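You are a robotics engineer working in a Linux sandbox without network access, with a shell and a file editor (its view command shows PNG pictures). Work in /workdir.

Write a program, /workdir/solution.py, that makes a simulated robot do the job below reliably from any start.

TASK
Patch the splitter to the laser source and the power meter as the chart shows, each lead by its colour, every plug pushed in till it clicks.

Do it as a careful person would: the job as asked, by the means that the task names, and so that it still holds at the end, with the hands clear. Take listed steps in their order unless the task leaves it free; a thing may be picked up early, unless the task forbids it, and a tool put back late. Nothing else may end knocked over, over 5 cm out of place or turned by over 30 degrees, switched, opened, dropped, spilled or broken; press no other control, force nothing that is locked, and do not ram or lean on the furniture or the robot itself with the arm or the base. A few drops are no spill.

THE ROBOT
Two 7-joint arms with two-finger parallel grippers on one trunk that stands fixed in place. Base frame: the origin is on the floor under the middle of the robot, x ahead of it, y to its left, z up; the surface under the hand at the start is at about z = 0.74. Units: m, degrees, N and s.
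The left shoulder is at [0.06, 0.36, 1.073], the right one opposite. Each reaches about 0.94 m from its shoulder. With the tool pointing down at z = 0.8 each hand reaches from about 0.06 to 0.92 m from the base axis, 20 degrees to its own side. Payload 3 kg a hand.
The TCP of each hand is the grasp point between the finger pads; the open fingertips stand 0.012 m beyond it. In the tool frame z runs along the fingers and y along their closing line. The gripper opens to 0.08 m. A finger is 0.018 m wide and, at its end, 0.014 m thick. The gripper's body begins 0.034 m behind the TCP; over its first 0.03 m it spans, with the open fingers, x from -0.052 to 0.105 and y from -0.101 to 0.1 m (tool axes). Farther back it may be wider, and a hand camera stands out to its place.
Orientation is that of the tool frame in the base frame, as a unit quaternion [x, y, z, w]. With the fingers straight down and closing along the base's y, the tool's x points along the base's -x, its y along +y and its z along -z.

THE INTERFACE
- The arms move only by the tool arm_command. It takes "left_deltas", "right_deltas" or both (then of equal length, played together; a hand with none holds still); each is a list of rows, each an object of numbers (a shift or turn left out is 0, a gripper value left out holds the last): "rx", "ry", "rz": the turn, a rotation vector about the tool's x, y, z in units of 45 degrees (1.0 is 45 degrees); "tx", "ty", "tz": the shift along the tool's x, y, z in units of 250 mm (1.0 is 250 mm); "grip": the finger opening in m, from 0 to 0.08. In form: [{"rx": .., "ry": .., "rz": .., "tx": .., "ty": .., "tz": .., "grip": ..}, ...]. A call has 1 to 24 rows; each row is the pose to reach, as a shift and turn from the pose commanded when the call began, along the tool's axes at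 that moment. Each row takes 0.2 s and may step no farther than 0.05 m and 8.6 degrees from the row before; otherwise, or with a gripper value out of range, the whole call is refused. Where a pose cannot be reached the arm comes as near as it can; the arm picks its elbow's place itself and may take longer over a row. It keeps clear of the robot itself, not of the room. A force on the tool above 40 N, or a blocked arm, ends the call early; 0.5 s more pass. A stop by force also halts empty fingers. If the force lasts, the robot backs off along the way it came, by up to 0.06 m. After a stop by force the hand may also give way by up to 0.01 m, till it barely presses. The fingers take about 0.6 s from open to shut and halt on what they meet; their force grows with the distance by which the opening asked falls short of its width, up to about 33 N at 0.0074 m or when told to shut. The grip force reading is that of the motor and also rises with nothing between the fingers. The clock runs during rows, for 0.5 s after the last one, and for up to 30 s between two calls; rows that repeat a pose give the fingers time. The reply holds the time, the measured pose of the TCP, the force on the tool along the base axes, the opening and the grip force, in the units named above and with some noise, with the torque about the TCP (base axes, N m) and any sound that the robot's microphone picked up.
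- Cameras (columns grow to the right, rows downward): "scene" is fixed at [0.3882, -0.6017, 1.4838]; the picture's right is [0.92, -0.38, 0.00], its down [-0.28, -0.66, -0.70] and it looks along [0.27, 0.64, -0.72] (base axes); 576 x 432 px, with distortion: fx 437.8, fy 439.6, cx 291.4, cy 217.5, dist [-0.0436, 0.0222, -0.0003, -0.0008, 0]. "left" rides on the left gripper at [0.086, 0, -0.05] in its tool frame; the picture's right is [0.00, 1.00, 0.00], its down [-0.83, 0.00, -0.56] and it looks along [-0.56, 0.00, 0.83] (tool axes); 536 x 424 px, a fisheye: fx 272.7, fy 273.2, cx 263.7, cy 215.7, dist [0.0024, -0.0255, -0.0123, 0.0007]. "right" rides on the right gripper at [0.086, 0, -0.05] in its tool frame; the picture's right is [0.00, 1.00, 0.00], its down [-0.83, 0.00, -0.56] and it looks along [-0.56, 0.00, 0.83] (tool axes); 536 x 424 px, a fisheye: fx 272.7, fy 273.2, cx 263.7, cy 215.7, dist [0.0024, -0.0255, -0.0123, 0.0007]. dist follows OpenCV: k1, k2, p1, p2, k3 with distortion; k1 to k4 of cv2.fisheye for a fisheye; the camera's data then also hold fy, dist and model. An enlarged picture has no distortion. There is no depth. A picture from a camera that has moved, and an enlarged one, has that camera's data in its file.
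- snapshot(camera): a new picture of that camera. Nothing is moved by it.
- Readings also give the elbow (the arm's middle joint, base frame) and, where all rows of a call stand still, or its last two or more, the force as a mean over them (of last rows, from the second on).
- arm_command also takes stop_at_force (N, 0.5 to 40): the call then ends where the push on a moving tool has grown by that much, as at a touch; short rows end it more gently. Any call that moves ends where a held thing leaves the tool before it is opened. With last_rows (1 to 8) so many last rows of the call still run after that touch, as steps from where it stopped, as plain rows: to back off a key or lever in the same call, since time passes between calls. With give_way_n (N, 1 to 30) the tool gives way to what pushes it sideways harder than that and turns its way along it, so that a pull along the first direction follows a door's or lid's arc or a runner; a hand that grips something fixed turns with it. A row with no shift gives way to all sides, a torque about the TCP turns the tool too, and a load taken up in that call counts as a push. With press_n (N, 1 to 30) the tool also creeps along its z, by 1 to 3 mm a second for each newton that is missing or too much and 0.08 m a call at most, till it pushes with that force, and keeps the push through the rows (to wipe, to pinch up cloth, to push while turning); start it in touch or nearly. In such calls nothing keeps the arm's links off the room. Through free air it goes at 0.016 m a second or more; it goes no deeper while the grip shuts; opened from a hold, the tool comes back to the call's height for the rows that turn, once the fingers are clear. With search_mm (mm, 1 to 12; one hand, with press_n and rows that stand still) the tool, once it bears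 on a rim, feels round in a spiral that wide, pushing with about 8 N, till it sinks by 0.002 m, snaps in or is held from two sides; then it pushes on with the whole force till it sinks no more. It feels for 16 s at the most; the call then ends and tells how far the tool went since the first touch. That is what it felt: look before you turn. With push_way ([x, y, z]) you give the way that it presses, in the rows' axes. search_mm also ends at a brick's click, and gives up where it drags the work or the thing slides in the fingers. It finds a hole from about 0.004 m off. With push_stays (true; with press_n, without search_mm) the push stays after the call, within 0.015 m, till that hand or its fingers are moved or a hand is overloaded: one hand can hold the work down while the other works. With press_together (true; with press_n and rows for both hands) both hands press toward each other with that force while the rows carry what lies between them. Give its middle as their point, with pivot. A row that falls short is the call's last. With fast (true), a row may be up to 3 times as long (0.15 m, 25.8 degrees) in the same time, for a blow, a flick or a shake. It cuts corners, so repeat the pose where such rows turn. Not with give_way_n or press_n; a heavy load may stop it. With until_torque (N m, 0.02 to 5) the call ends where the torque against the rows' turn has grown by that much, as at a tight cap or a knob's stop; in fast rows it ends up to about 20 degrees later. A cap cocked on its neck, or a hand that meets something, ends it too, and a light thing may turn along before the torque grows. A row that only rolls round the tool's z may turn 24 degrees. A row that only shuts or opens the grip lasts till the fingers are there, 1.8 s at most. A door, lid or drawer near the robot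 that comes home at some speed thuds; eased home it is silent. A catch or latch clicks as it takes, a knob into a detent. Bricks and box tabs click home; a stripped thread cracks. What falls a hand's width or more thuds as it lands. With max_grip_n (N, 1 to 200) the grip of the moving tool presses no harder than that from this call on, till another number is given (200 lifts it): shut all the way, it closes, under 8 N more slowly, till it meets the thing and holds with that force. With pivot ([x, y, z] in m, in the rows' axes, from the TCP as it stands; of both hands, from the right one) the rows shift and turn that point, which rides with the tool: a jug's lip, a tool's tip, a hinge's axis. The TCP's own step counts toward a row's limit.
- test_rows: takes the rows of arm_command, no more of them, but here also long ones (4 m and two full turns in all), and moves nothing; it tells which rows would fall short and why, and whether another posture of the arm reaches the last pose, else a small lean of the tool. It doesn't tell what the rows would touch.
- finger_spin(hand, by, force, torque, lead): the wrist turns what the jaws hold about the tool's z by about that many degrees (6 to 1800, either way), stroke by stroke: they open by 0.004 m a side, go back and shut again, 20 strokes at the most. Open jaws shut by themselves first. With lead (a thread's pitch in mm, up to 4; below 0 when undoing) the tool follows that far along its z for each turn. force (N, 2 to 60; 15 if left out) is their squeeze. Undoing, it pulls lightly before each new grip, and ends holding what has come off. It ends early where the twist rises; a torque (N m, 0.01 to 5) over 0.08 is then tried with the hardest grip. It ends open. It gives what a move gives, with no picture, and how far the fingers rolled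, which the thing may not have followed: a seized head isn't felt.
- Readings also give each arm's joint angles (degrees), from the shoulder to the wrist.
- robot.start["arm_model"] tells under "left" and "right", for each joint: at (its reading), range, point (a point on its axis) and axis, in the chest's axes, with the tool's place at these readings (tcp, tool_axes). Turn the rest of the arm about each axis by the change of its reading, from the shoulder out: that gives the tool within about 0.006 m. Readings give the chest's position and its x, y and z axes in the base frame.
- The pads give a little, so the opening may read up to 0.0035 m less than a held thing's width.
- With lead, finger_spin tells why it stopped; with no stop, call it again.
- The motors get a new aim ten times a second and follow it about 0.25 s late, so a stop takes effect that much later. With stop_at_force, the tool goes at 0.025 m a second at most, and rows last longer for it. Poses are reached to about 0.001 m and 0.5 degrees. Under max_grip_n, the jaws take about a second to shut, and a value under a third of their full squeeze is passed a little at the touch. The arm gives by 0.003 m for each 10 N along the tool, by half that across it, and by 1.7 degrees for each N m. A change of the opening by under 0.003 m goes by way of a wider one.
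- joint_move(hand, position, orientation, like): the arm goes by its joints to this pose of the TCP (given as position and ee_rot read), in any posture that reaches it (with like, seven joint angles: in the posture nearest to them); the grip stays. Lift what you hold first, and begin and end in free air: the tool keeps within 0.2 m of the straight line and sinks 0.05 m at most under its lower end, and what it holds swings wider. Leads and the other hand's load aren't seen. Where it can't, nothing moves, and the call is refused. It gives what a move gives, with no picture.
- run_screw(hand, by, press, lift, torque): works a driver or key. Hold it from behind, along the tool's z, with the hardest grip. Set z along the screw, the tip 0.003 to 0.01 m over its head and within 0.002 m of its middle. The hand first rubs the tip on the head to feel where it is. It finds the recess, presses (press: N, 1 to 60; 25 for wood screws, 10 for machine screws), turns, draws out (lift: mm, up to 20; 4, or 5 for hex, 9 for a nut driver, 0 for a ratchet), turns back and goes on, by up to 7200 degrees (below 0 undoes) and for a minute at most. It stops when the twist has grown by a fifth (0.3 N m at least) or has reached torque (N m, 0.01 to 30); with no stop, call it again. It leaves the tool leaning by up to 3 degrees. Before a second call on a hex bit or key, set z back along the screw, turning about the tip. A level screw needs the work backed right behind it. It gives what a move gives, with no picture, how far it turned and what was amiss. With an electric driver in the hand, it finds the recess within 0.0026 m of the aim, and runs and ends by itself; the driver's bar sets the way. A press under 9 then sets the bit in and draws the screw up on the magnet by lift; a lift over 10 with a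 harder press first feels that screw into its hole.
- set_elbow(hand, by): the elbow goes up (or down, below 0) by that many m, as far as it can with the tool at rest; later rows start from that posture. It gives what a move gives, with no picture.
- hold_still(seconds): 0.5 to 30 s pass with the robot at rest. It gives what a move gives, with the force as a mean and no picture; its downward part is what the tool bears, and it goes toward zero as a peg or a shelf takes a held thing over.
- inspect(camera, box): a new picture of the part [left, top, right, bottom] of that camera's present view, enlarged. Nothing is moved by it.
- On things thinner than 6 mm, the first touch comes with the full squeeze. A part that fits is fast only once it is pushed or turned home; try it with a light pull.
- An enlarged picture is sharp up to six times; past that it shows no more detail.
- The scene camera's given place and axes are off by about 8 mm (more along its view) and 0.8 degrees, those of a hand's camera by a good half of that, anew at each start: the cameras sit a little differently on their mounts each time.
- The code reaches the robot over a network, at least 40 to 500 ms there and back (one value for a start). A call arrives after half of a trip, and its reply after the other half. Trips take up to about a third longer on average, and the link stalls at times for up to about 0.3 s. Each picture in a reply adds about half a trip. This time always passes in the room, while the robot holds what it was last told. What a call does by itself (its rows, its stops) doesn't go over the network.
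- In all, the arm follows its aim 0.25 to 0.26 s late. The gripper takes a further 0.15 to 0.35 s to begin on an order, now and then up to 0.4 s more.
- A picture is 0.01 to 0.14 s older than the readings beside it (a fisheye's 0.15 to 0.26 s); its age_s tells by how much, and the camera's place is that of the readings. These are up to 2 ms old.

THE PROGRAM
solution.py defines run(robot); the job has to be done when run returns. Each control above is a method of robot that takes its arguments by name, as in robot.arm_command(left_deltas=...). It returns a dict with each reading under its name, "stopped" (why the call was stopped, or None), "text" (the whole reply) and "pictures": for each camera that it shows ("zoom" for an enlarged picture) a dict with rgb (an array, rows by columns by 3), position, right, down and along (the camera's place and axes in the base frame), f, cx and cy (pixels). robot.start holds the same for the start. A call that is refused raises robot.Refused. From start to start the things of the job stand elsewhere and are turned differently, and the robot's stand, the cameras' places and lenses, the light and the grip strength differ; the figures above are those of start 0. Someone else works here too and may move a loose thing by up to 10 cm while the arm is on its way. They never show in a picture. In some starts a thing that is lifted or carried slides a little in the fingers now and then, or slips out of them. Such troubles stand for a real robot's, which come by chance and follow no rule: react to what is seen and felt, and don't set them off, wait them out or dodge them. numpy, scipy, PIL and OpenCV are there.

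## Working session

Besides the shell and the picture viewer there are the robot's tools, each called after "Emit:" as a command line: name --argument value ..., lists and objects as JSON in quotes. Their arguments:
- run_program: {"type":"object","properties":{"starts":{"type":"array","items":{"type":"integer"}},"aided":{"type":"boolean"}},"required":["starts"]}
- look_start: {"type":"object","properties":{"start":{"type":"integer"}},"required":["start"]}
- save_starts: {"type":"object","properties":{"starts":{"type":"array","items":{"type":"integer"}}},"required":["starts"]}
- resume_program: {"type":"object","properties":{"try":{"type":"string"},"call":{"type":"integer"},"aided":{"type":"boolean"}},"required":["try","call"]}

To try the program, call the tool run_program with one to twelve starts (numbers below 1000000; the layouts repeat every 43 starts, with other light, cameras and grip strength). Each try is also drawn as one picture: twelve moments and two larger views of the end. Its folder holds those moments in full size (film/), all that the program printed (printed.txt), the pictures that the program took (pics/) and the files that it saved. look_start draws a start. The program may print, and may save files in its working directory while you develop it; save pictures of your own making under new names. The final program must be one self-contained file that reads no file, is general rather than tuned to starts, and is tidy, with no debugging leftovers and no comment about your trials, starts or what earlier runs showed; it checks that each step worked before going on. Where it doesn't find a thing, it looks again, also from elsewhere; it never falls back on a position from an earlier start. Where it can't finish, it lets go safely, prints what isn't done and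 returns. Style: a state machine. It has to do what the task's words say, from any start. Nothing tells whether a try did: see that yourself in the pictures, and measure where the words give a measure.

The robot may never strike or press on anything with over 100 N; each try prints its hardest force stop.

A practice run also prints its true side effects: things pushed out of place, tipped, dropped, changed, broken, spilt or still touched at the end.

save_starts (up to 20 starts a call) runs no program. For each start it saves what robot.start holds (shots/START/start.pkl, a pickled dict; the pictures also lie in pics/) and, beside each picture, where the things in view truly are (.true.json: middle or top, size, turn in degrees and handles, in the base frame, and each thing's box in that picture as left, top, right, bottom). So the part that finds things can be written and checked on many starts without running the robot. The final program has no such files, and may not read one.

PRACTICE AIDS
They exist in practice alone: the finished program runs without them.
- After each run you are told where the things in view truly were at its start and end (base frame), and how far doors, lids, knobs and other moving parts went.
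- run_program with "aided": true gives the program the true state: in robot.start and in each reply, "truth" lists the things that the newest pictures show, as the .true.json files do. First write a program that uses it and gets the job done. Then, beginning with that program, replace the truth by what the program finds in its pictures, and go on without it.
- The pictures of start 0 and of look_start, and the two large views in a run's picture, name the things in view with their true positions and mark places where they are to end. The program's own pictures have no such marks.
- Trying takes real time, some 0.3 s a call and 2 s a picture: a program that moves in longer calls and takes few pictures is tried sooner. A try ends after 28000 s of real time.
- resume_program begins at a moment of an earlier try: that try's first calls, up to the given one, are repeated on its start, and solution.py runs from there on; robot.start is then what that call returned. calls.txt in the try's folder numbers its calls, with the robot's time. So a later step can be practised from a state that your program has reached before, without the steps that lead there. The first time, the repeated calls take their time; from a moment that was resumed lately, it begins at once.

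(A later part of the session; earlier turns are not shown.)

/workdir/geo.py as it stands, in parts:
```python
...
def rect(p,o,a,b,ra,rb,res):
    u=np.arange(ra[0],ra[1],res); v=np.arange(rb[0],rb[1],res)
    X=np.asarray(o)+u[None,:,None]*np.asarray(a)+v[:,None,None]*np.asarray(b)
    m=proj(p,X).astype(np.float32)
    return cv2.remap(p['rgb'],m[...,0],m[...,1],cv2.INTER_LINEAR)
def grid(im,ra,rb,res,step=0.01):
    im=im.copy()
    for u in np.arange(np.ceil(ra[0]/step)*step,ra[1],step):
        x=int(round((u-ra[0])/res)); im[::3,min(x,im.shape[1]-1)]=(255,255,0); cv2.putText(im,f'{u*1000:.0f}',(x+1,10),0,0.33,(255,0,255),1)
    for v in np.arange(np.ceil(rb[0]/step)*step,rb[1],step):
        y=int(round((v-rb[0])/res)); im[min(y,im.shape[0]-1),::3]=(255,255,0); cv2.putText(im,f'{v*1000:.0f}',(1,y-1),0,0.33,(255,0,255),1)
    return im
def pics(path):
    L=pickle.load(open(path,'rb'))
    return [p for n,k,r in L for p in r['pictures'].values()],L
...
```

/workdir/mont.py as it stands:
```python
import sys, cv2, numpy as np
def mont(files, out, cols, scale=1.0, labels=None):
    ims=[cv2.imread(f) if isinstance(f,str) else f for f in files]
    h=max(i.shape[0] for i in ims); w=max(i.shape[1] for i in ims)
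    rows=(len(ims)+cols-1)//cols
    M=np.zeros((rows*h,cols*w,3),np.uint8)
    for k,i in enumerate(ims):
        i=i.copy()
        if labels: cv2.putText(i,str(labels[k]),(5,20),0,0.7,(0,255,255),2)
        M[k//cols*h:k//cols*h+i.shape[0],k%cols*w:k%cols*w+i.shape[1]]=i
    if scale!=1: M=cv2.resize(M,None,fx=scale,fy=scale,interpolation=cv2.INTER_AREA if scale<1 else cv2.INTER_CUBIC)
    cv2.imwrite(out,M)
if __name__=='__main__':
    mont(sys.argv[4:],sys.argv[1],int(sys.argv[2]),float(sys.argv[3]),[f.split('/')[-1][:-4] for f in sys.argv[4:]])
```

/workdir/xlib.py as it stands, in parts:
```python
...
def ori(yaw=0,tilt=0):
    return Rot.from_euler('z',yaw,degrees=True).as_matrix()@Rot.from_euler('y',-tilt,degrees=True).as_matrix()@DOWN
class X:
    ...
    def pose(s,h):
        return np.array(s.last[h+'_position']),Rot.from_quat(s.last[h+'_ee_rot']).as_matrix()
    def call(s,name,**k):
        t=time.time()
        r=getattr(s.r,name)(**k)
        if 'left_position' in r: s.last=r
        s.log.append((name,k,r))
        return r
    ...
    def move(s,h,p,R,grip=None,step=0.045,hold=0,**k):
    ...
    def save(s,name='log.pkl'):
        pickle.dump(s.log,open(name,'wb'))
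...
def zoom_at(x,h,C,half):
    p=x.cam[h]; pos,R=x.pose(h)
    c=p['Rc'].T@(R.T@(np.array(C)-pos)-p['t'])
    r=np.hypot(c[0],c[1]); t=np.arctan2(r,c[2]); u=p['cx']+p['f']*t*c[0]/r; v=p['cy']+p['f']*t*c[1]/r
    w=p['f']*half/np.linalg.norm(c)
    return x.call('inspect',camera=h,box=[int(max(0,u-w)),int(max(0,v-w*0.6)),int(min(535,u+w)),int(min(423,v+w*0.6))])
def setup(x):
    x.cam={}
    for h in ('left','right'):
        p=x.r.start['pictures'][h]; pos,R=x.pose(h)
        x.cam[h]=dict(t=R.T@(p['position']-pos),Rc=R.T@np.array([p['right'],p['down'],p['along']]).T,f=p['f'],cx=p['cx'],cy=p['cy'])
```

View /workdir/tmp/a.png

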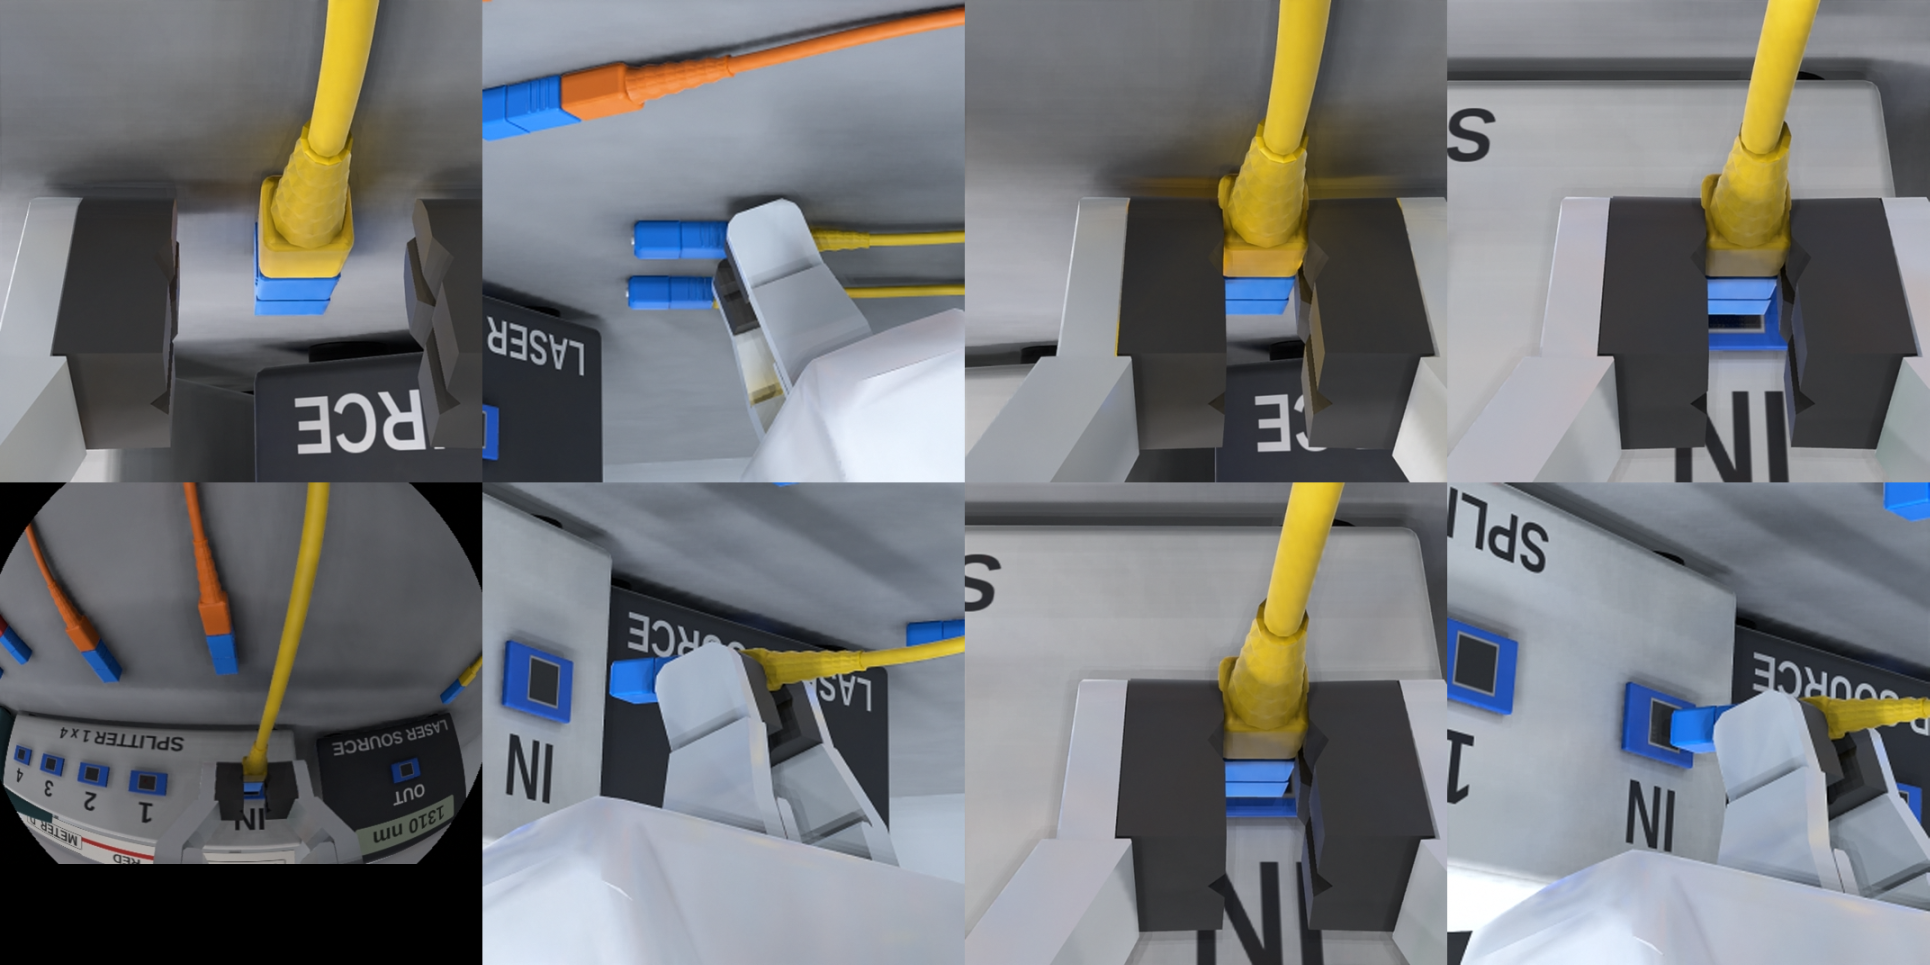

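```bash
cd /workdir; tail -8 runs/006_start0/calls.txt; cat > e4.py <<'E'
def campose(x,h):
    p=x.call('inspect',camera=h,box=[200,250,330,380])['pictures']['zoom']
    return p['position']
def run(robot):
    x=X(robot); h='left'
    y=np.radians(1.6); d=np.array([np.cos(y),np.sin(y),0]); e=np.array([-d[1],d[0],0]); R=ori(1.6,20)
    t0=np.array([0.7384,0.1815,0.795])
    import builtins
    for dy,dz in [(0,0),(-1,0),(-2,0),(-3,0),(-4,0),(1,0),(2,0),(-1.5,1),(-1.5,2),(-1.5,-1),(-1.5,-2),(-1.5,-3)]:
        t=t0+e*dy/1000+[0,0,dz/1000]
        x.call('arm_command',left_deltas=x.rows(h,t,R)*3)
        a=x.pose(h)[0]
        rows=[dict(zip(('tx','ty','tz'),map(float,R.T@d*0.001*k/0.25))) for k in range(1,12)]
        r=x.call('arm_command',left_deltas=rows,stop_at_force=3)
        b=x.pose(h)[0]
        print(dy,dz,'from',np.round([(a-t0)@d*1000,(a-t0)@e*1000,(a-t0)[2]*1000],1),'to',np.round([(b-t0)@d*1000,(b-t0)@e*1000,(b-t0)[2]*1000],1),r['left_contact_force'],bool(r['stopped']),[k for k in r if 'sound' in k],[l for l in r['text'].split('\n') if 'sound' in l or 'click' in l])
        if (dy,dz) in((0,0),(-2,0)): campose(x,h)
        x.call('arm_command',left_deltas=[dict(zip(('tx','ty','tz'),map(float,-R.T@d*((b-t0)@d)/0.25)))]*2)
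    campose(x,h)
    x.save()
E
cat xlib.py e4.py > solution.py
```

```text
26 19.5 s inspect
27 21.5 s arm_command
28 21.5 s inspect
29 21.6 s snapshot
30 21.8 s inspect
31 23.0 s arm_command
32 23.1 s inspect
33 23.2 s inspect
```

Emit:
resume_program --try "runs/006_start0" --call 31 --aided true

```text
start 0: the program ran to its end; ended at 77 s after 39 calls; force stops 0; side effects: yellow lead b is still touched; picture: runs/007_start0/film.png
truly, at the start (base frame, m): yellow test lead middle [0.589, 0.356, 0.742]; yellow plug middle [0.716, 0.332, 0.744], turned -113.0 degrees; yellow plug middle [0.694, 0.281, 0.744], turned -113.0 degrees; blue test lead middle [0.593, -0.173, 0.744]; blue plug middle [0.687, -0.081, 0.744], turned -58.0 degrees; blue plug middle [0.717, -0.129, 0.744], turned -58.0 degrees; orange test lead middle [0.567, 0.121, 0.742]; orange plug middle [0.688, 0.167, 0.744], turned -82.0 degrees; orange plug middle [0.695, 0.111, 0.744], turned -82.0 degrees; green test lead middle [0.504, -0.294, 0.742]; green plug middle [0.607, -0.216, 0.744], turned -66.0 degrees; green plug middle [0.63, -0.267, 0.744], turned -66.0 degrees; red test lead middle [0.57, -0.013, 0.742]; red plug middle [0.681, 0.052, 0.744], turned -72.0 degrees; red plug middle [0.699, -0.001, 0.744], turned -72.0 degrees; power meter middle [0.84, -0.161, 0.792], turned -91.0 degrees
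truly, at the end (base frame, m): yellow test lead middle [0.607, 0.244, 0.751]; yellow plug middle [0.719, 0.331, 0.744], turned -80.0 degrees; yellow plug middle [0.742, 0.18, 0.781], turned -88.0 degrees; blue test lead middle [0.593, -0.173, 0.744]; blue plug middle [0.687, -0.081, 0.744], turned -58.0 degrees; blue plug middle [0.717, -0.129, 0.744], turned -58.0 degrees; orange test lead middle [0.567, 0.121, 0.742]; orange plug middle [0.688, 0.167, 0.744], turned -82.0 degrees; orange plug middle [0.695, 0.111, 0.744], turned -82.0 degrees; green test lead middle [0.504, -0.294, 0.742]; green plug middle [0.607, -0.216, 0.744], turned -66.0 degrees; green plug middle [0.63, -0.267, 0.744], turned -66.0 degrees; red test lead middle [0.57, -0.013, 0.742]; red plug middle [0.681, 0.052, 0.744], turned -72.0 degrees; red plug middle [0.699, -0.001, 0.744], turned -72.0 degrees; test splitter middle [0.845, 0.095, 0.779], turned -89.0 degrees
0 0 from [0.4 0.6 0. ] to [ 8.3  1.1 -1.3] [0.9, -0.2, -1.1] True [] []
-1 0 from [ 0.1 -0.9 -0.1] to [ 6.1 -0.7 -0.2] [-0.9, 1.3, -0.7] True [] []
-2 0 from [-0.3 -2.4  0.3] to [ 5.7 -1.9 -0.1] [-0.9, 0.5, 0.5] True [] []
-3 0 from [ 0.6 -2.8 -0.1] to [ 5.3 -2.8  0. ] [-1.2, -0.6, -0.5] True [] []
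-4 0 from [ 0.5 -3.7 -0.4] to [ 5.6 -4.2  0.1] [-0.5, 0.3, -1.3] True [] []
1 0 from [0.1 0.7 0.1] to [ 6.4  0.8 -0.7] [-0.7, -0.5, -3.3] True [] []
2 0 from [-0.5  2.  -0.3] to [ 6.8  1.1 -1. ] [-0.8, -0.8, -0.2] True [] []
-1.5 1 from [-0.1 -1.2  0.7] to [ 5.9 -0.9  0.1] [-1.5, 0.1, -0.1] True [] []
-1.5 2 from [-0.  -1.4  2.7] to [ 5.6 -1.7  1.8] [-1.1, -0.4, -0.1] True [] []
-1.5 -1 from [-0.4 -2.1 -0.6] to [ 5.4 -2.1 -0.3] [-1.3, -0.4, 0.2] True [] []
-1.5 -2 from [-0.  -1.5 -2.4] to [ 5.7 -2.1 -2.3] [-1.3, -0.7, -0.4] True [] []
-1.5 -3 from [-0.4 -1.6 -2.8] to [ 5.6 -1.5 -2.3] [-0.8, -0.1, -0.2] True [] []
```

```bash
cd /workdir; cat >> geo.py <<'E'
from scipy.spatial.transform import Rotation as Rot
def fix(p,t,rv):
    p=dict(p); Rc=np.array([p['right'],p['down'],p['along']]).T
    p['position']=p['position']+Rc@(np.array(t)/1000); Rc=Rc@Rot.from_rotvec(rv,degrees=True).as_matrix()
    p['right'],p['down'],p['along']=Rc.T
    return p
CAL0={'left':([-7.09,-0.58,9.93],[0.03,0.26,-0.28]),'right':([-1.92,0.93,12.56],[-0.06,-0.22,-0.32])}
E
python3 - <<'E'
from geo import *
from mont import mont
np.set_printoptions(suppress=True,linewidth=200)
P,L=pics('runs/004_start0/log.pkl')
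y=np.radians(-23); d=np.array([np.cos(y),np.sin(y),0]); e=np.array([-d[1],d[0],0])
ims=[]
ra,rb=(-0.035,0.035),(-0.01,0.01)
ims.append(grid(rect(fix(P[3],*CAL0['left']),[0.694,0.281,0.7474],d,-e,ra,rb,0.00008),ra,rb,0.00008,0.005))
P,L=pics('runs/006_start0/log.pkl')
ims.append(grid(rect(fix(P[0],*CAL0['left']),[0.694,0.281,0.7474],d,-e,ra,rb,0.00008),ra,rb,0.00008,0.005))
rb=(-0.015,0.007)
ims.append(grid(rect(fix(P[9],*CAL0['right']),np.array([0.694,0.281,0.7437])-0.0045*e,d,[0,0,-1],ra,rb,0.00008),ra,rb,0.00008,0.005))
ims.append(grid(rect(fix(P[9],*CAL0['right']),np.array([0.694,0.281,0.7437])-0.026*e,d,[0,0,-1],ra,rb,0.00008),ra,rb,0.00008,0.005))
P,L=pics('runs/005_start0/log.pkl')
y=np.radians(1.6); d=np.array([np.cos(y),np.sin(y),0]); e=np.array([-d[1],d[0],0])
ra,rb=(-0.015,0.015),(-0.011,0.011)
a=grid(rect(fix(P[7],*CAL0['left']),[0.77574,0.12198,0.7834],-e,[0,0,-1],ra,rb,0.00007),ra,rb,0.00007,0.005)
P,L=pics('runs/007_start0/log.pkl')
ims.append(np.hstack([a,cv2.resize(P[0]['rgb'][200:420,150:400],(357,a.shape[0]))]))
ims.append(np.hstack([cv2.resize(P[i]['rgb'][200:420,150:400],(357,a.shape[0])) for i in (1,2)]))
mont([i[...,::-1] for i in ims],'tmp/a.png',2)
E
```

```text
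(no output)
```

View /workdir/tmp/a.png

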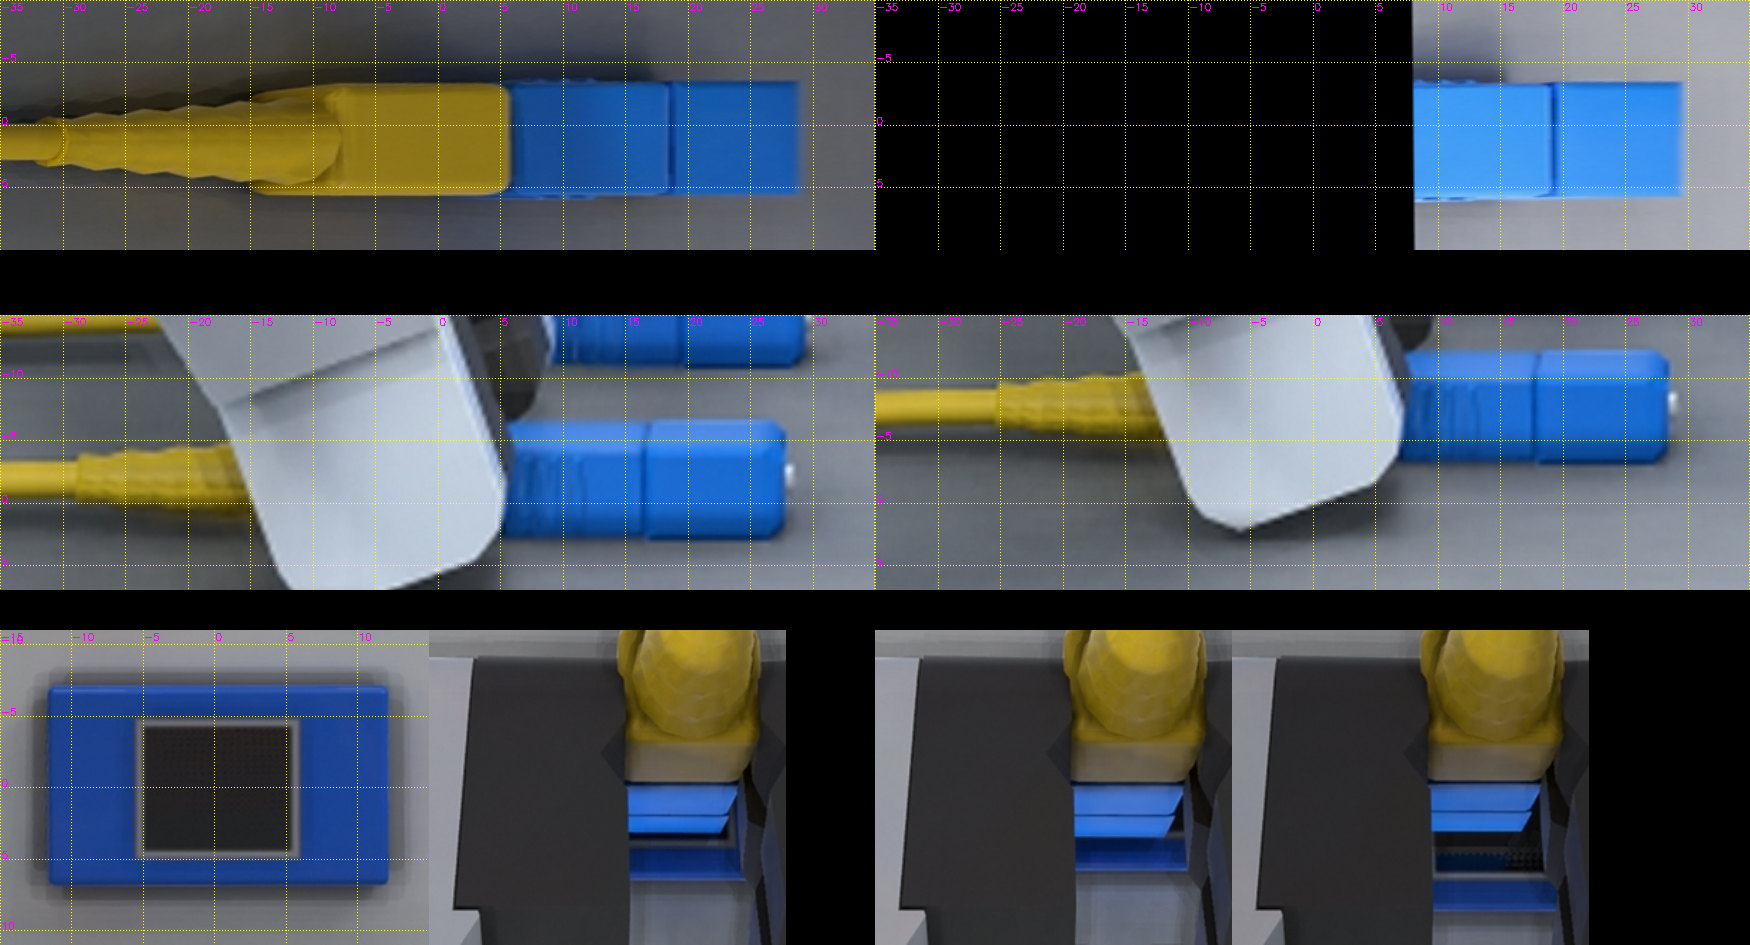

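```bash
cd /workdir; cat > e5.py <<'E'
def campose(x,h):
    p=x.call('inspect',camera=h,box=[200,250,330,380])['pictures']['zoom']
    return p['position']
def extra(r):
    return [l for l in r['text'].split('\n') if not l.startswith(('left','right','chest','time'))]
def run(robot):
    x=X(robot); h='left'
    y=np.radians(1.6); d=np.array([np.cos(y),np.sin(y),0]); e=np.array([-d[1],d[0],0]); R=ori(1.6,20)
    t0=np.array([0.7384,0.1815,0.795])
    t=t0+e*1.3/1000+[0,0,-1.2/1000]
    x.call('arm_command',left_deltas=x.rows(h,t,R)*3)
    for k in range(22):
        r=x.call('arm_command',left_deltas=[dict(zip(('tx','ty','tz'),map(float,R.T@d*0.001/0.25)))]*4)
        b=x.pose(h)[0]
        print(k,np.round([(b-t0)@d*1000,(b-t0)@e*1000,(b-t0)[2]*1000],1),r['left_contact_force'],r['left_torque'],r['left_finger_gap'],extra(r),[k for k in r if not k.startswith(('left','right','chest'))] if extra(r) else '')
        if r['left_contact_force'][0]<-25: break
    campose(x,h); zoom_at(x,'right',[0.765,0.182,0.783],0.025) if 0 else x.call('snapshot',camera='right')
    r=x.call('arm_command',left_deltas=[{'grip':0.016}]); print(r['left_contact_force'],extra(r))
    p=x.pose(h)[0]
    x.move(h,p+[-0.01,0,0.03],R); x.move(h,p+[-0.06,0,0.07],R); x.call('snapshot',camera='left');  setup(x) if 0 else None
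    x.call('inspect',camera='right',box=[150,200,300,350])
    x.save()
E
cat xlib.py e5.py > solution.py
```

```text
(no output)
```

Emit:
resume_program --try "runs/006_start0" --call 31 --aided true

```text
start 0: the program ran to its end; ended at 59 s after 30 calls; force stops 0; side effects: none; picture: runs/008_start0/film.png
truly, at the start (base frame, m): yellow test lead middle [0.589, 0.356, 0.742]; yellow plug middle [0.716, 0.332, 0.744], turned -113.0 degrees; yellow plug middle [0.694, 0.281, 0.744], turned -113.0 degrees; blue test lead middle [0.593, -0.173, 0.744]; blue plug middle [0.687, -0.081, 0.744], turned -58.0 degrees; blue plug middle [0.717, -0.129, 0.744], turned -58.0 degrees; orange test lead middle [0.567, 0.121, 0.742]; orange plug middle [0.688, 0.167, 0.744], turned -82.0 degrees; orange plug middle [0.695, 0.111, 0.744], turned -82.0 degrees; green test lead middle [0.504, -0.294, 0.742]; green plug middle [0.607, -0.216, 0.744], turned -66.0 degrees; green plug middle [0.63, -0.267, 0.744], turned -66.0 degrees; red test lead middle [0.57, -0.013, 0.742]; red plug middle [0.681, 0.052, 0.744], turned -72.0 degrees; red plug middle [0.699, -0.001, 0.744], turned -72.0 degrees; power meter middle [0.84, -0.161, 0.792], turned -91.0 degrees
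truly, at the end (base frame, m): yellow test lead middle [0.615, 0.251, 0.751]; yellow plug middle [0.719, 0.331, 0.744], turned -84.0 degrees; yellow plug middle [0.759, 0.183, 0.782], turned -89.0 degrees; blue test lead middle [0.593, -0.173, 0.744]; blue plug middle [0.687, -0.081, 0.744], turned -58.0 degrees; blue plug middle [0.717, -0.129, 0.744], turned -58.0 degrees; orange test lead middle [0.567, 0.121, 0.742]; orange plug middle [0.688, 0.167, 0.744], turned -82.0 degrees; orange plug middle [0.695, 0.111, 0.744], turned -82.0 degrees; green test lead middle [0.504, -0.294, 0.742]; green plug middle [0.607, -0.216, 0.744], turned -66.0 degrees; green plug middle [0.63, -0.267, 0.744], turned -66.0 degrees; red test lead middle [0.57, -0.013, 0.742]; red plug middle [0.681, 0.052, 0.744], turned -72.0 degrees; red plug middle [0.699, -0.001, 0.744], turned -72.0 degrees; test splitter middle [0.845, 0.095, 0.779], turned -89.0 degrees
0 [ 0.5  1.5 -1.4] [0.2, -0.2, -0.2] [0.02, -0.03, 0.0] 0.0082 [] 
1 [ 1.8  2.2 -1.4] [-1.2, 0.4, 0.2] [-0.01, 0.01, 0.02] 0.0082 [] 
2 [ 2.7  1.6 -1.4] [-0.5, -0.3, 0.0] [0.02, -0.05, -0.03] 0.0082 [] 
3 [ 3.7  1.8 -1.3] [0.4, -0.6, -0.8] [-0.01, -0.04, 0.04] 0.0082 [] 
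4 [ 4.6  1.8 -1. ] [-0.2, -0.8, -0.5] [0.0, 0.01, -0.03] 0.0082 [] 
5 [ 5.4  2.  -0.7] [0.3, 0.7, 0.2] [0.03, -0.02, 0.01] 0.0082 [] 
6 [ 6.   1.4 -1.3] [0.3, 0.0, -2.0] [0.0, 0.02, -0.04] 0.0082 [] 
7 [ 7.4  1.6 -1.5] [-2.0, -1.2, -1.0] [-0.01, 0.02, -0.04] 0.0082 [] 
8 [ 8.2  1.6 -1.4] [-2.6, -1.4, 0.6] [-0.01, 0.03, -0.07] 0.0082 [] 
9 [ 8.7  1.6 -1.4] [-2.2, -2.0, 0.0] [-0.03, 0.03, -0.06] 0.0082 [] 
10 [ 8.9  1.4 -1.3] [-3.8, -2.0, 0.4] [0.0, -0.01, -0.08] 0.0082 [] 
11 [10.1  1.5 -1.3] [-2.5, -2.3, 0.5] [0.0, -0.01, -0.07] 0.0082 [] 
12 [10.5  1.4 -1.3] [-3.8, -1.9, 0.6] [0.0, 0.06, -0.06] 0.0082 [] 
13 [11.4  1.5 -1.4] [-6.2, -2.8, 0.3] [-0.02, 0.08, -0.06] 0.0082 [] 
14 [11.9  1.5 -1.4] [-7.0, -2.3, 0.3] [0.01, 0.05, -0.05] 0.0082 [] 
15 [12.   1.4 -1.5] [-8.3, -1.8, 0.9] [-0.01, 0.05, -0.05] 0.0082 [] 
16 [13.9  1.3 -1.4] [-7.4, -1.7, 1.3] [0.03, 0.05, -0.04] 0.0082 [] 
17 [14.3  1.4 -1.6] [-7.0, -1.7, 0.4] [-0.03, 0.04, -0.03] 0.0082 [] 
18 [15.9  1.4 -1.4] [-7.0, -1.0, -0.2] [-0.03, 0.07, 0.0] 0.0082 ['heard: snap'] ['stopped', 'text', 'time_s', 'heard', 'truth', 'pictures']
19 [15.9  1.4 -1.4] [-6.3, -1.8, -0.6] [-0.01, 0.04, -0.04] 0.0082 [] 
20 [17.1  1.5 -1.4] [-6.0, -1.6, -0.3] [-0.02, 0.07, -0.03] 0.0082 [] 
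21 [17.8  1.4 -1.4] [-8.2, -0.4, -0.6] [-0.01, 0.09, -0.03] 0.0082 [] 
[0.2, 0.3, -0.4] []
move left [0.7462 0.1835 0.8236] err [3.4 0.6 0.9] [ 0.23 -0.39  0.42] F [0.0, 0.9, -1.2] gap 0.0163 stop None [] t 57.3
move left [0.6962 0.1835 0.8636] err [-0.4  0.2  0.7] [-0.15 -0.04 -0.11] F [-0.8, -0.7, -0.1] gap 0.0163 stop None [] t 58.4
```

```bash
cd /workdir; python3 - <<'E'
from geo import *
from mont import mont
P,L=pics('runs/008_start0/log.pkl')
print([r.get('heard') for n,k,r in L])
mont([P[i]['rgb'][...,::-1] for i in range(4)],'tmp/a.png',4,0.8)
E
```

```text
[None, None, None, None, None, None, None, None, None, None, None, None, None, None, None, None, None, None, None, 'snap', None, None, None, None, None, None, None, None, None, None]
```

View /workdir/tmp/a.png

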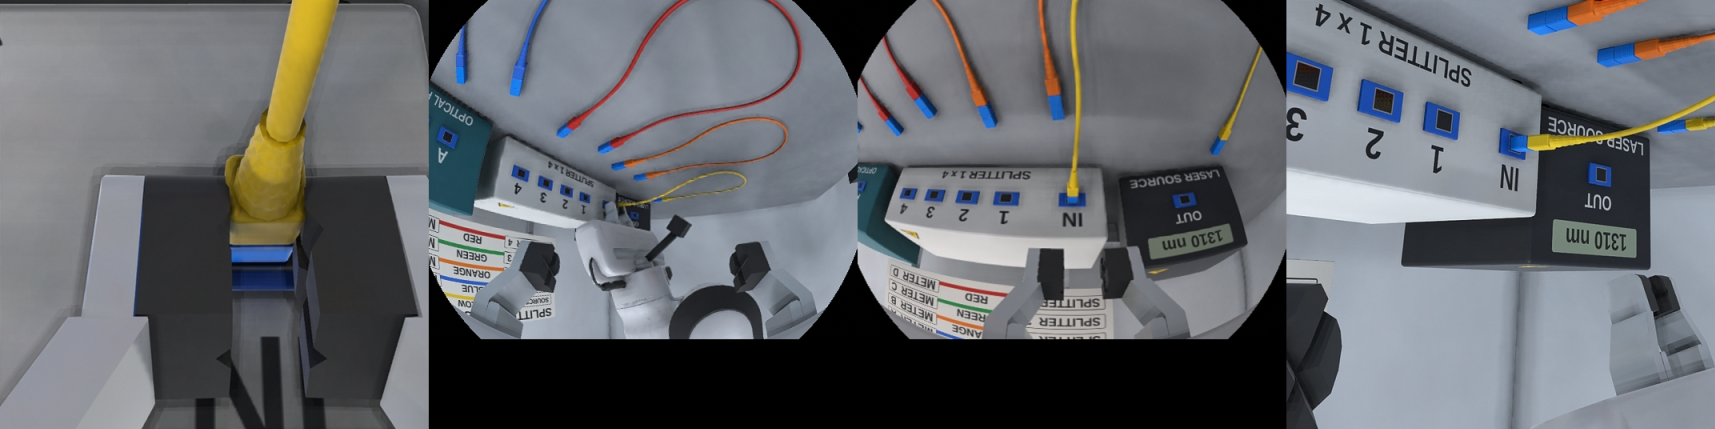

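```bash
mkdir -p /workdir/src; cd /workdir; cat > src/a_head.py <<'E'
"""Patch a splitter to a laser source and a power meter as the wall chart shows.

The hand cameras are calibrated on the sockets and the chart is read. Then, plug by plug, a
state machine surveys the bench, picks a plug, lines it up with its socket by sight and pushes
it in till it clicks. Units are m, degrees and N, in the robot's base frame.
"""
import itertools
from dataclasses import dataclass, field

import cv2
import numpy as np
from scipy.optimize import least_squares, linear_sum_assignment
from scipy.spatial.transform import Rotation

MM = 0.001
UP = np.array([0.0, 0.0, 1.0])
HANDS = ("left", "right")
SIDE = {"left": 1.0, "right": -1.0}
BENCH_Z = 0.74

# A socket is a blue flange round a square mouth (half sizes), at a fixed height over the bench.
SOCKET_HEIGHT = 43.0 * MM
MOUTH = (5.7 * MM, 4.9 * MM)
FLANGE = (11.9 * MM, 6.8 * MM)
FLANGE_THICKNESS = 1.5 * MM
E
cat > src/b_geom.py <<'E'


# --------------------------------------------------------------------------- geometry

def heading(yaw):
    """The level unit vectors ahead and to the left for a yaw."""
    c, s = np.cos(np.radians(yaw)), np.sin(np.radians(yaw))
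    return np.array([c, s, 0.0]), np.array([-s, c, 0.0])


def frame(yaw, pitch=0.0, roll=0.0):
    """The axes ahead, left and up as columns; a positive pitch raises the nose."""
    return Rotation.from_euler("ZYX", [yaw, -pitch, roll], degrees=True).as_matrix()


def tool_axes(yaw, tilt, roll=0.0):
    """Fingers down, their tips swung ahead by tilt, the camera behind them."""
    return frame(yaw, 0.0, roll) @ frame(0.0, tilt) @ np.diag([-1.0, 1.0, -1.0])


def wrap(angle):
    return (angle + 180.0) % 360.0 - 180.0


def lattice(*axes):
    """All combinations of the values on the axes, one to a row."""
    return np.stack(np.meshgrid(*axes, indexing="ij"), -1).reshape(-1, len(axes))


# --------------------------------------------------------------------------- pictures

class View:
    """An enlarged picture of a hand camera: its colours and its corrected pinhole model."""

    def __init__(self, picture, camera):
        self.camera = camera
        self.given_position = np.array(picture["position"], float)
        axes = np.array([picture["right"], picture["down"], picture["along"]], float).T
        self.given_axes = Rotation.from_matrix(axes).as_matrix()
        self.f = picture["f"]
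        self.centre = np.array([picture["cx"], picture["cy"]])
        self.rgb = white_balanced(picture["rgb"], camera.gain)
        self.size = np.array(self.rgb.shape[1::-1])
        self.remount(camera.error)

    def remount(self, error):
        self.position = self.given_position + self.given_axes @ error[:3]
        self.axes = self.given_axes @ Rotation.from_rotvec(error[3:]).as_matrix()

    def project(self, points):
        local = (np.asarray(points) - self.position) @ self.axes
        return local[..., :2] / np.maximum(local[..., 2:], 1e-6) * self.f + self.centre

    def shows(self, points, margin=2):
        pixels = self.project(points)
        return np.all((pixels >= margin) & (pixels <= self.size - 1 - margin), axis=-1)

    def rays(self, pixels):
        flat = (np.asarray(pixels, float) - self.centre) / self.f
        return np.concatenate([flat, np.ones_like(flat[..., :1])], -1) @ self.axes.T

    def at_height(self, pixels, z):
        rays = self.rays(pixels)
        return self.position + rays * (z - self.position[2]) / np.minimum(rays[..., 2:], -1e-6)

    def sample(self, image, points):
        return sample_pixels(image, self.project(points))

    def pixels_per_m(self, point):
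        return self.f / ((point - self.position) @ self.axes[:, 2])


def sample_pixels(image, pixels):
    """Bilinear values of the image at an array of pixels; 0 outside it."""
    flat = np.clip(pixels.reshape(-1, 2), -9, 9999).astype(np.float32)
    rows = np.zeros((-(-len(flat) // 1024) * 1024, 2), np.float32)
    rows[:len(flat)] = flat
    values = cv2.remap(image, rows.reshape(-1, 1024, 2), None, cv2.INTER_LINEAR)
    values = values.reshape((-1,) + image.shape[2:])[:len(flat)]
    return values.reshape(pixels.shape[:-1] + image.shape[2:])


def grey_gain(rgb, gain, tolerance):
    """The channel gains that make the nearly grey parts of a picture grey."""
    pixels = cv2.blur(rgb.astype(np.float32), (5, 5))[::4, ::4].reshape(-1, 3)
    pixels = pixels[(pixels.min(1) > 35) & (pixels.max(1) < 245)]
    for _ in range(2):
        balanced = pixels * gain
        grey = pixels[np.ptp(balanced, axis=1) < tolerance * balanced.max(1)]
        if len(grey) > 300:
            gain = np.median(grey.mean(1, keepdims=True) / grey, axis=0)
    return gain


def white_balanced(rgb, gain):
    return (rgb * grey_gain(rgb, gain, 0.12)).astype(np.float32)


def ramp(value, low, high):
    return np.clip((value - low) / (high - low), 0.0, 1.0)


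def find_edges(view, image, points, tangents, outwards, reach):
    """Search across the model's edges for the steepest fall of the image.

    Gives the pixels found, the edges' normals in the picture and the height of each fall.
    """
    pixels = view.project(points)
    along = view.project(points + tangents * MM) - pixels
    normals = along[:, ::-1] * [1, -1] / np.linalg.norm(along, axis=1, keepdims=True)
    outer = view.project(points + outwards * MM) - pixels
    normals *= np.where(np.sum(normals * outer, 1, keepdims=True) < 0, -1, 1)
    steps = np.arange(-reach - 3, reach + 3.01, 0.5)
    profiles = sample_pixels(image, pixels[:, None] + normals[:, None] * steps[:, None])
    profiles = cv2.GaussianBlur(profiles, (9, 1), 1.6, borderType=cv2.BORDER_REPLICATE)
    falls = profiles[:, :-4] - profiles[:, 4:]
    best = np.argmax(falls[:, 3:-3], 1) + 3
    rows = np.arange(len(points))
    before, peak, after = (falls[rows, best + k] for k in (-1, 0, 1))
    shift = np.clip(0.5 * (after - before) / np.maximum(2 * peak - before - after, 1e-6), -1, 1)
    found = pixels + normals * (steps[best + 2] + 0.5 * shift)[:, None]
    return found, normals, peak * view.shows(points, 4)


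def fit_edges(view, edges_of, start, spread, reaches, least_fall):
    """Fit a model's parameters to the edges in a view.

    edges_of(parameters) lists (image, points, tangents, outward normals). The parameters are
    drawn toward start, with the given spread. Gives them, and for each entry of the list the
    share of its points that lie on an edge.
    """
    values = np.array(start, float)
    for reach in reaches:
        seen = [find_edges(view, *edges, reach) for edges in edges_of(values)]
        found, normals, falls = (np.concatenate(part) for part in zip(*seen))
        clear = falls > least_fall

        def misses(trial):
            points = np.concatenate([edges[1] for edges in edges_of(trial)])
            return np.sum((view.project(points) - found) * normals, 1)

        for width in (reach, reach / 2, 0.7, 0.7):
            miss = misses(values)
            slopes = np.array([(misses(values + step) - miss) / 0.01
                               for step in np.diag(spread) * 0.01]).T
            weighted = slopes.T * (clear / (1 + (miss / width) ** 2))
            values -= spread * np.linalg.solve(weighted @ slopes + np.eye(len(values)),
                                               weighted @ miss + (values - start) / spread)
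    good = clear & (np.abs(misses(values)) < 1.5)
    parts = np.split(good, np.cumsum([len(entry[0]) for entry in seen])[:-1])
    return values, [part.mean() if len(part) else 0.0 for part in parts]
E
cat > src/c_sockets.py <<'E'


# --------------------------------------------------------------------------- sockets and boxes

@dataclass
class Socket:
    """An empty socket as seen in one view."""
    centre: np.ndarray
    yaw: float
    face: str


def blueness(view):
    return view.rgb[..., 2] - view.rgb[..., 1]


def flange_blue(view):
    rgb = cv2.GaussianBlur(view.rgb, (0, 0), 0.7)
    return ramp((rgb[..., 2] - rgb[..., :2].max(-1)) / (rgb[..., 2] + 25), 0.2, 0.36)


def face_colour(rgb):
    """Name the colours of a box's front: 'teal', 'white' or 'black'."""
    teal = rgb[..., 1] - rgb[..., 0] > 0.25 * rgb[..., 1] + 3
    return np.where(teal, "teal", np.where(rgb.mean(-1) > 78, "white", "black"))


def fit_socket(view, centre, yaw, height_spread):
    """Refine a socket's centre and yaw on the edges of its mouth and flange; None if it isn't one."""
    image = blueness(view)
    eye = (view.position - centre) @ frame(yaw)
    groups = []
    for size, sign in ((MOUTH, -1), (FLANGE, 1)):
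        points, tangents, outwards = [], [], []
        for across, way in itertools.product((1, 2), (-1, 1)):
            tangent, outward = np.eye(3)[3 - across], np.eye(3)[across] * way
            middle = outward * size[across - 1]
            if sign > 0 and (eye - middle) @ outward > 0:
                middle = middle + [FLANGE_THICKNESS, 0, 0]
            for share in np.linspace(-0.75, 0.75, 12):
                points.append(middle + tangent * share * size[2 - across])
                tangents.append(tangent)
                outwards.append(outward * sign)
        groups.append((np.array(points), np.array(tangents), np.array(outwards)))

    def edges_of(values):
        axes = frame(values[3]).T
        return [(image, values[:3] + p @ axes, t @ axes, o @ axes) for p, t, o in groups]

    scale = view.pixels_per_m(centre) * MM
    spread = np.array([20 * MM, 20 * MM, height_spread, 15.0])
    reaches = (max(3, 2.5 * scale), max(2, scale), 2)
    values, shares = fit_edges(view, edges_of, [*centre, yaw], spread, reaches, 6)
    if shares[0] < 0.6 or shares[1] < 0.5:
        return None
    beside = lattice([FLANGE_THICKNESS], np.array([-17, -15, 15, 17]) * MM, np.array([-3, 0, 3]) * MM)
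    around = view.sample(view.rgb, values[:3] + beside @ frame(values[3]).T)
    return Socket(values[:3], values[3], str(face_colour(np.median(around, axis=0))))


def find_sockets(view, z, height_spread=0.3 * MM):
    """The empty sockets in a view: holes of the right size in blue blobs at the height z."""
    mask = (flange_blue(view) > 0.5).astype(np.uint8)
    contours, family = cv2.findContours(mask, cv2.RETR_CCOMP, cv2.CHAIN_APPROX_NONE)
    sockets = []
    for contour, links in zip(contours, family[0] if contours else []):
        moments = cv2.moments(contour)
        if links[3] < 0 or moments["m00"] < 12:
            continue
        centre = view.at_height(np.array([moments["m10"], moments["m01"]]) / moments["m00"], z)
        corners = lattice([0], [-MOUTH[0], MOUTH[0]], [-MOUTH[1], MOUTH[1]])
        area = cv2.contourArea(cv2.convexHull(view.project(centre + corners).astype(np.float32)))
        if not 0.35 * area < moments["m00"] < 2.5 * area:
            continue
        for yaw in (0.0, 20.0, -20.0):
            socket = fit_socket(view, centre, yaw, height_spread)
            if socket:
                sockets.append(socket)
                break
    return sockets


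@dataclass
class Box:
    """An instrument: its front's colour, its size and its sockets' places left of the middle."""
    name: str
    face: str
    width: float
    height: float
    offsets: dict
    depth: float = 0.13
    middle: np.ndarray = None
    yaw: float = 0.0

    def socket(self, label):
        return self.middle + heading(self.yaw)[1] * self.offsets[label]

    def likeness(self, view, blue, middle, yaw):
        """How well the view shows the row of flanges, and a plain front round it, at this pose."""
        offsets = np.array(list(self.offsets.values()))
        wings = (offsets[:, None] + np.array([-9, 9]) * MM).ravel()
        ends = np.array([offsets.min() - 0.04, offsets.max() + 0.04])
        blanks = (ends[:, None] + np.array([-9, 9]) * MM).ravel()
        axes = frame(yaw).T
        flanges = view.sample(blue, middle + lattice([0], wings, [2 * MM]) @ axes)
        strays = view.sample(blue, middle + lattice([0], blanks, [2 * MM]) @ axes)
        return (flanges.sum() - strays.sum()) / len(wings)

    def locate(self, view, sockets):
        """Set the pose from the empty sockets in a view of the whole front; tell if it worked."""
        own = [s for s in sockets if s.face == self.face]
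        blue = flange_blue(view)
        trials = []
        for socket, offset in itertools.product(own, self.offsets.values()):
            for yaw in socket.yaw + np.array([0, -1.5, 1.5, -3, 3, -5, 5, -7, 7]):
                middle = socket.centre - heading(yaw)[1] * offset
                likeness = self.likeness(view, blue, middle, yaw) - 0.004 * abs(yaw - socket.yaw)
                trials.append((likeness, middle, yaw))
        if not trials:
            return False
        likeness, middle, yaw = max(trials, key=lambda trial: trial[0])
        if likeness < 1 - 0.9 / len(self.offsets) or likeness < 0.7:
            return False
        self.middle, self.yaw = middle, yaw
        self.adjust(own, 15 * MM)
        return True

    def match(self, sockets, tolerance):
        """The sockets that lie where this box has one, by label."""
        pairs = {}
        for socket in sockets:
            label = min(self.offsets, key=lambda k: np.linalg.norm(self.socket(k) - socket.centre))
            if socket.face == self.face and np.linalg.norm(self.socket(label) - socket.centre) < tolerance:
                pairs[label] = socket
        return pairs

    def adjust(self, sockets, tolerance):
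        """Refine the pose on the sockets that match it."""
        pairs = self.match(sockets, tolerance)
        if not pairs:
            return pairs
        offsets = np.array([self.offsets[label] for label in pairs])
        centres = np.array([socket.centre for socket in pairs.values()])
        if len(pairs) > 1:
            left = (offsets - offsets.mean()) @ centres
            self.yaw = np.degrees(np.arctan2(-left[0], left[1]))
        else:
            self.yaw = next(iter(pairs.values())).yaw
        self.middle = centres.mean(0) - heading(self.yaw)[1] * offsets.mean()
        return pairs


def make_boxes():
    return {
        "source": Box("source", "black", 0.13, 0.104, {"OUT": 0.0}),
        "splitter": Box("splitter", "white", 0.24, 0.079,
                        {"IN": 0.09, "1": 0.03, "2": -0.01, "3": -0.05, "4": -0.09}),
        "meter": Box("meter", "teal", 0.22, 0.104, {"A": 0.06, "B": 0.02, "C": -0.02, "D": -0.06}),
    }
E
grep -h -A0 -o '"name": "laser[^}]*' shots/1/pics/000_left.true.json
cat > t1.py <<'E'
exec(open('src/a_head.py').read()+open('src/b_geom.py').read()+open('src/c_sockets.py').read())
import pickle, time, types
np.set_printoptions(suppress=True,linewidth=200)
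L=pickle.load(open('runs/005_start0/log.pkl','rb'))
for n,k,r in L:
    if n=='inspect':
        cam=types.SimpleNamespace(gain=np.ones(3),error=np.zeros(6))
        t=time.time()
        v=View(r['pictures']['zoom'],cam)
        S=find_sockets(v,0.783,10*MM)
        print(k['camera'],[(np.round(s.centre*1000,1).tolist(),round(s.yaw,1),s.face) for s in S],round(time.time()-t,2))
E
python3 t1.py
```

```text
"name": "laser source", "centre": [0.841, 0.215, 0.792], "size": [0.13, 0.13, 0.104], "yaw": -80.0, "tilt": 0, "foot_top_z": [0.74, 0.844], "box": [264, 177, 352, 280]
left [([772.4, 7.6, 789.2], np.float64(2.6), 'white'), ([771.6, 47.9, 789.2], np.float64(1.5), 'white'), ([769.3, 88.2, 789.9], np.float64(1.0), 'white'), ([768.3, 128.1, 790.0], np.float64(0.3), 'white'), ([766.6, 187.9, 790.3], np.float64(2.3), 'black')] 0.06
left [([777.9, 49.4, 789.8], np.float64(2.3), 'white'), ([776.4, 90.3, 790.3], np.float64(1.9), 'white'), ([774.5, 130.8, 790.9], np.float64(1.2), 'white'), ([773.4, 190.9, 790.7], np.float64(0.4), 'white')] 0.04
left [([768.0, 185.7, 790.0], np.float64(0.5), 'white'), ([768.9, 125.0, 790.1], np.float64(0.7), 'white'), ([768.9, 84.5, 790.7], np.float64(0.8), 'white'), ([769.4, 44.5, 790.9], np.float64(1.3), 'white'), ([771.7, 4.1, 789.7], np.float64(1.7), 'white')] 0.04
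left [([772.2, 88.0, 792.1], np.float64(1.3), 'white')] 0.03
left [([769.9, 47.6, 787.2], np.float64(1.6), 'white'), ([770.2, 7.6, 787.2], np.float64(3.0), 'white'), ([765.6, 187.7, 787.9], np.float64(3.3), 'black'), ([766.6, 127.7, 787.9], np.float64(-0.0), 'white'), ([767.5, 87.9, 787.8], np.float64(1.1), 'white')] 0.04
left [([773.5, 4.0, 790.9], np.float64(2.3), 'white'), ([772.1, 44.7, 791.3], np.float64(1.6), 'white'), ([769.7, 85.2, 792.4], np.float64(1.0), 'white'), ([769.0, 125.1, 792.3], np.float64(0.9), 'white'), ([768.3, 185.4, 792.0], np.float64(0.8), 'white')] 0.04
left [([768.5, 190.4, 787.9], np.float64(0.1), 'white'), ([769.6, 130.2, 788.0], np.float64(0.9), 'white'), ([770.1, 90.2, 788.3], np.float64(1.2), 'white'), ([772.6, 49.8, 787.2], np.float64(1.4), 'white'), ([774.1, 9.1, 786.7], np.float64(1.9), 'white')] 0.05
left [([767.1, 127.8, 789.9], np.float64(0.4), 'white')] 0.03
left [([768.0, 303.2, 790.5], np.float64(13.4), 'black')] 0.03
left [([770.6, 190.8, 789.1], np.float64(3.6), 'white'), ([773.1, 305.4, 789.3], np.float64(14.7), 'black')] 0.03
right [([762.0, -97.3, 791.0], np.float64(-3.2), 'teal'), ([761.4, -136.9, 790.5], np.float64(-2.8), 'teal'), ([761.0, -176.5, 790.0], np.float64(-2.0), 'teal'), ([761.5, -216.8, 788.9], np.float64(-0.8), 'teal')] 0.04
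right [([764.3, -103.0, 791.5], np.float64(-2.6), 'teal'), ([763.4, -142.9, 791.4], np.float64(-2.4), 'teal'), ([762.3, -182.7, 791.4], np.float64(-2.3), 'teal'), ([761.6, -222.5, 791.1], np.float64(-1.2), 'teal')] 0.04
right [([764.9, -213.7, 790.1], np.float64(-0.0), 'teal'), ([765.9, -173.5, 790.5], np.float64(-1.0), 'teal'), ([765.3, -133.1, 791.9], np.float64(-2.3), 'teal'), ([766.1, -93.3, 792.4], np.float64(-2.7), 'teal')] 0.04
right [([768.1, -95.9, 791.6], np.float64(-1.6), 'teal'), ([765.5, -136.7, 792.9], np.float64(-2.1), 'teal'), ([764.7, -176.8, 792.4], np.float64(-1.7), 'teal'), ([765.9, -217.8, 790.0], np.float64(-1.4), 'teal')] 0.04
right [([759.7, -97.1, 787.9], np.float64(-3.3), 'teal'), ([759.6, -136.6, 787.4], np.float64(-2.8), 'teal'), ([759.2, -176.4, 786.9], np.float64(-2.1), 'teal'), ([759.5, -216.4, 786.3], np.float64(-0.5), 'teal')] 0.04
right [([763.1, -94.6, 790.8], np.float64(-3.2), 'teal'), ([762.4, -134.3, 790.3], np.float64(-2.3), 'teal'), ([761.5, -174.0, 789.9], np.float64(-2.1), 'teal'), ([761.9, -214.3, 788.5], np.float64(-1.1), 'teal')] 0.04
right [([762.5, -219.5, 789.4], np.float64(-0.6), 'teal'), ([761.9, -179.1, 790.7], np.float64(-1.6), 'teal'), ([761.9, -139.4, 791.6], np.float64(-2.0), 'teal'), ([762.7, -99.7, 791.9], np.float64(-2.6), 'teal')] 0.04
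right [] 0.02
right [] 0.02
```

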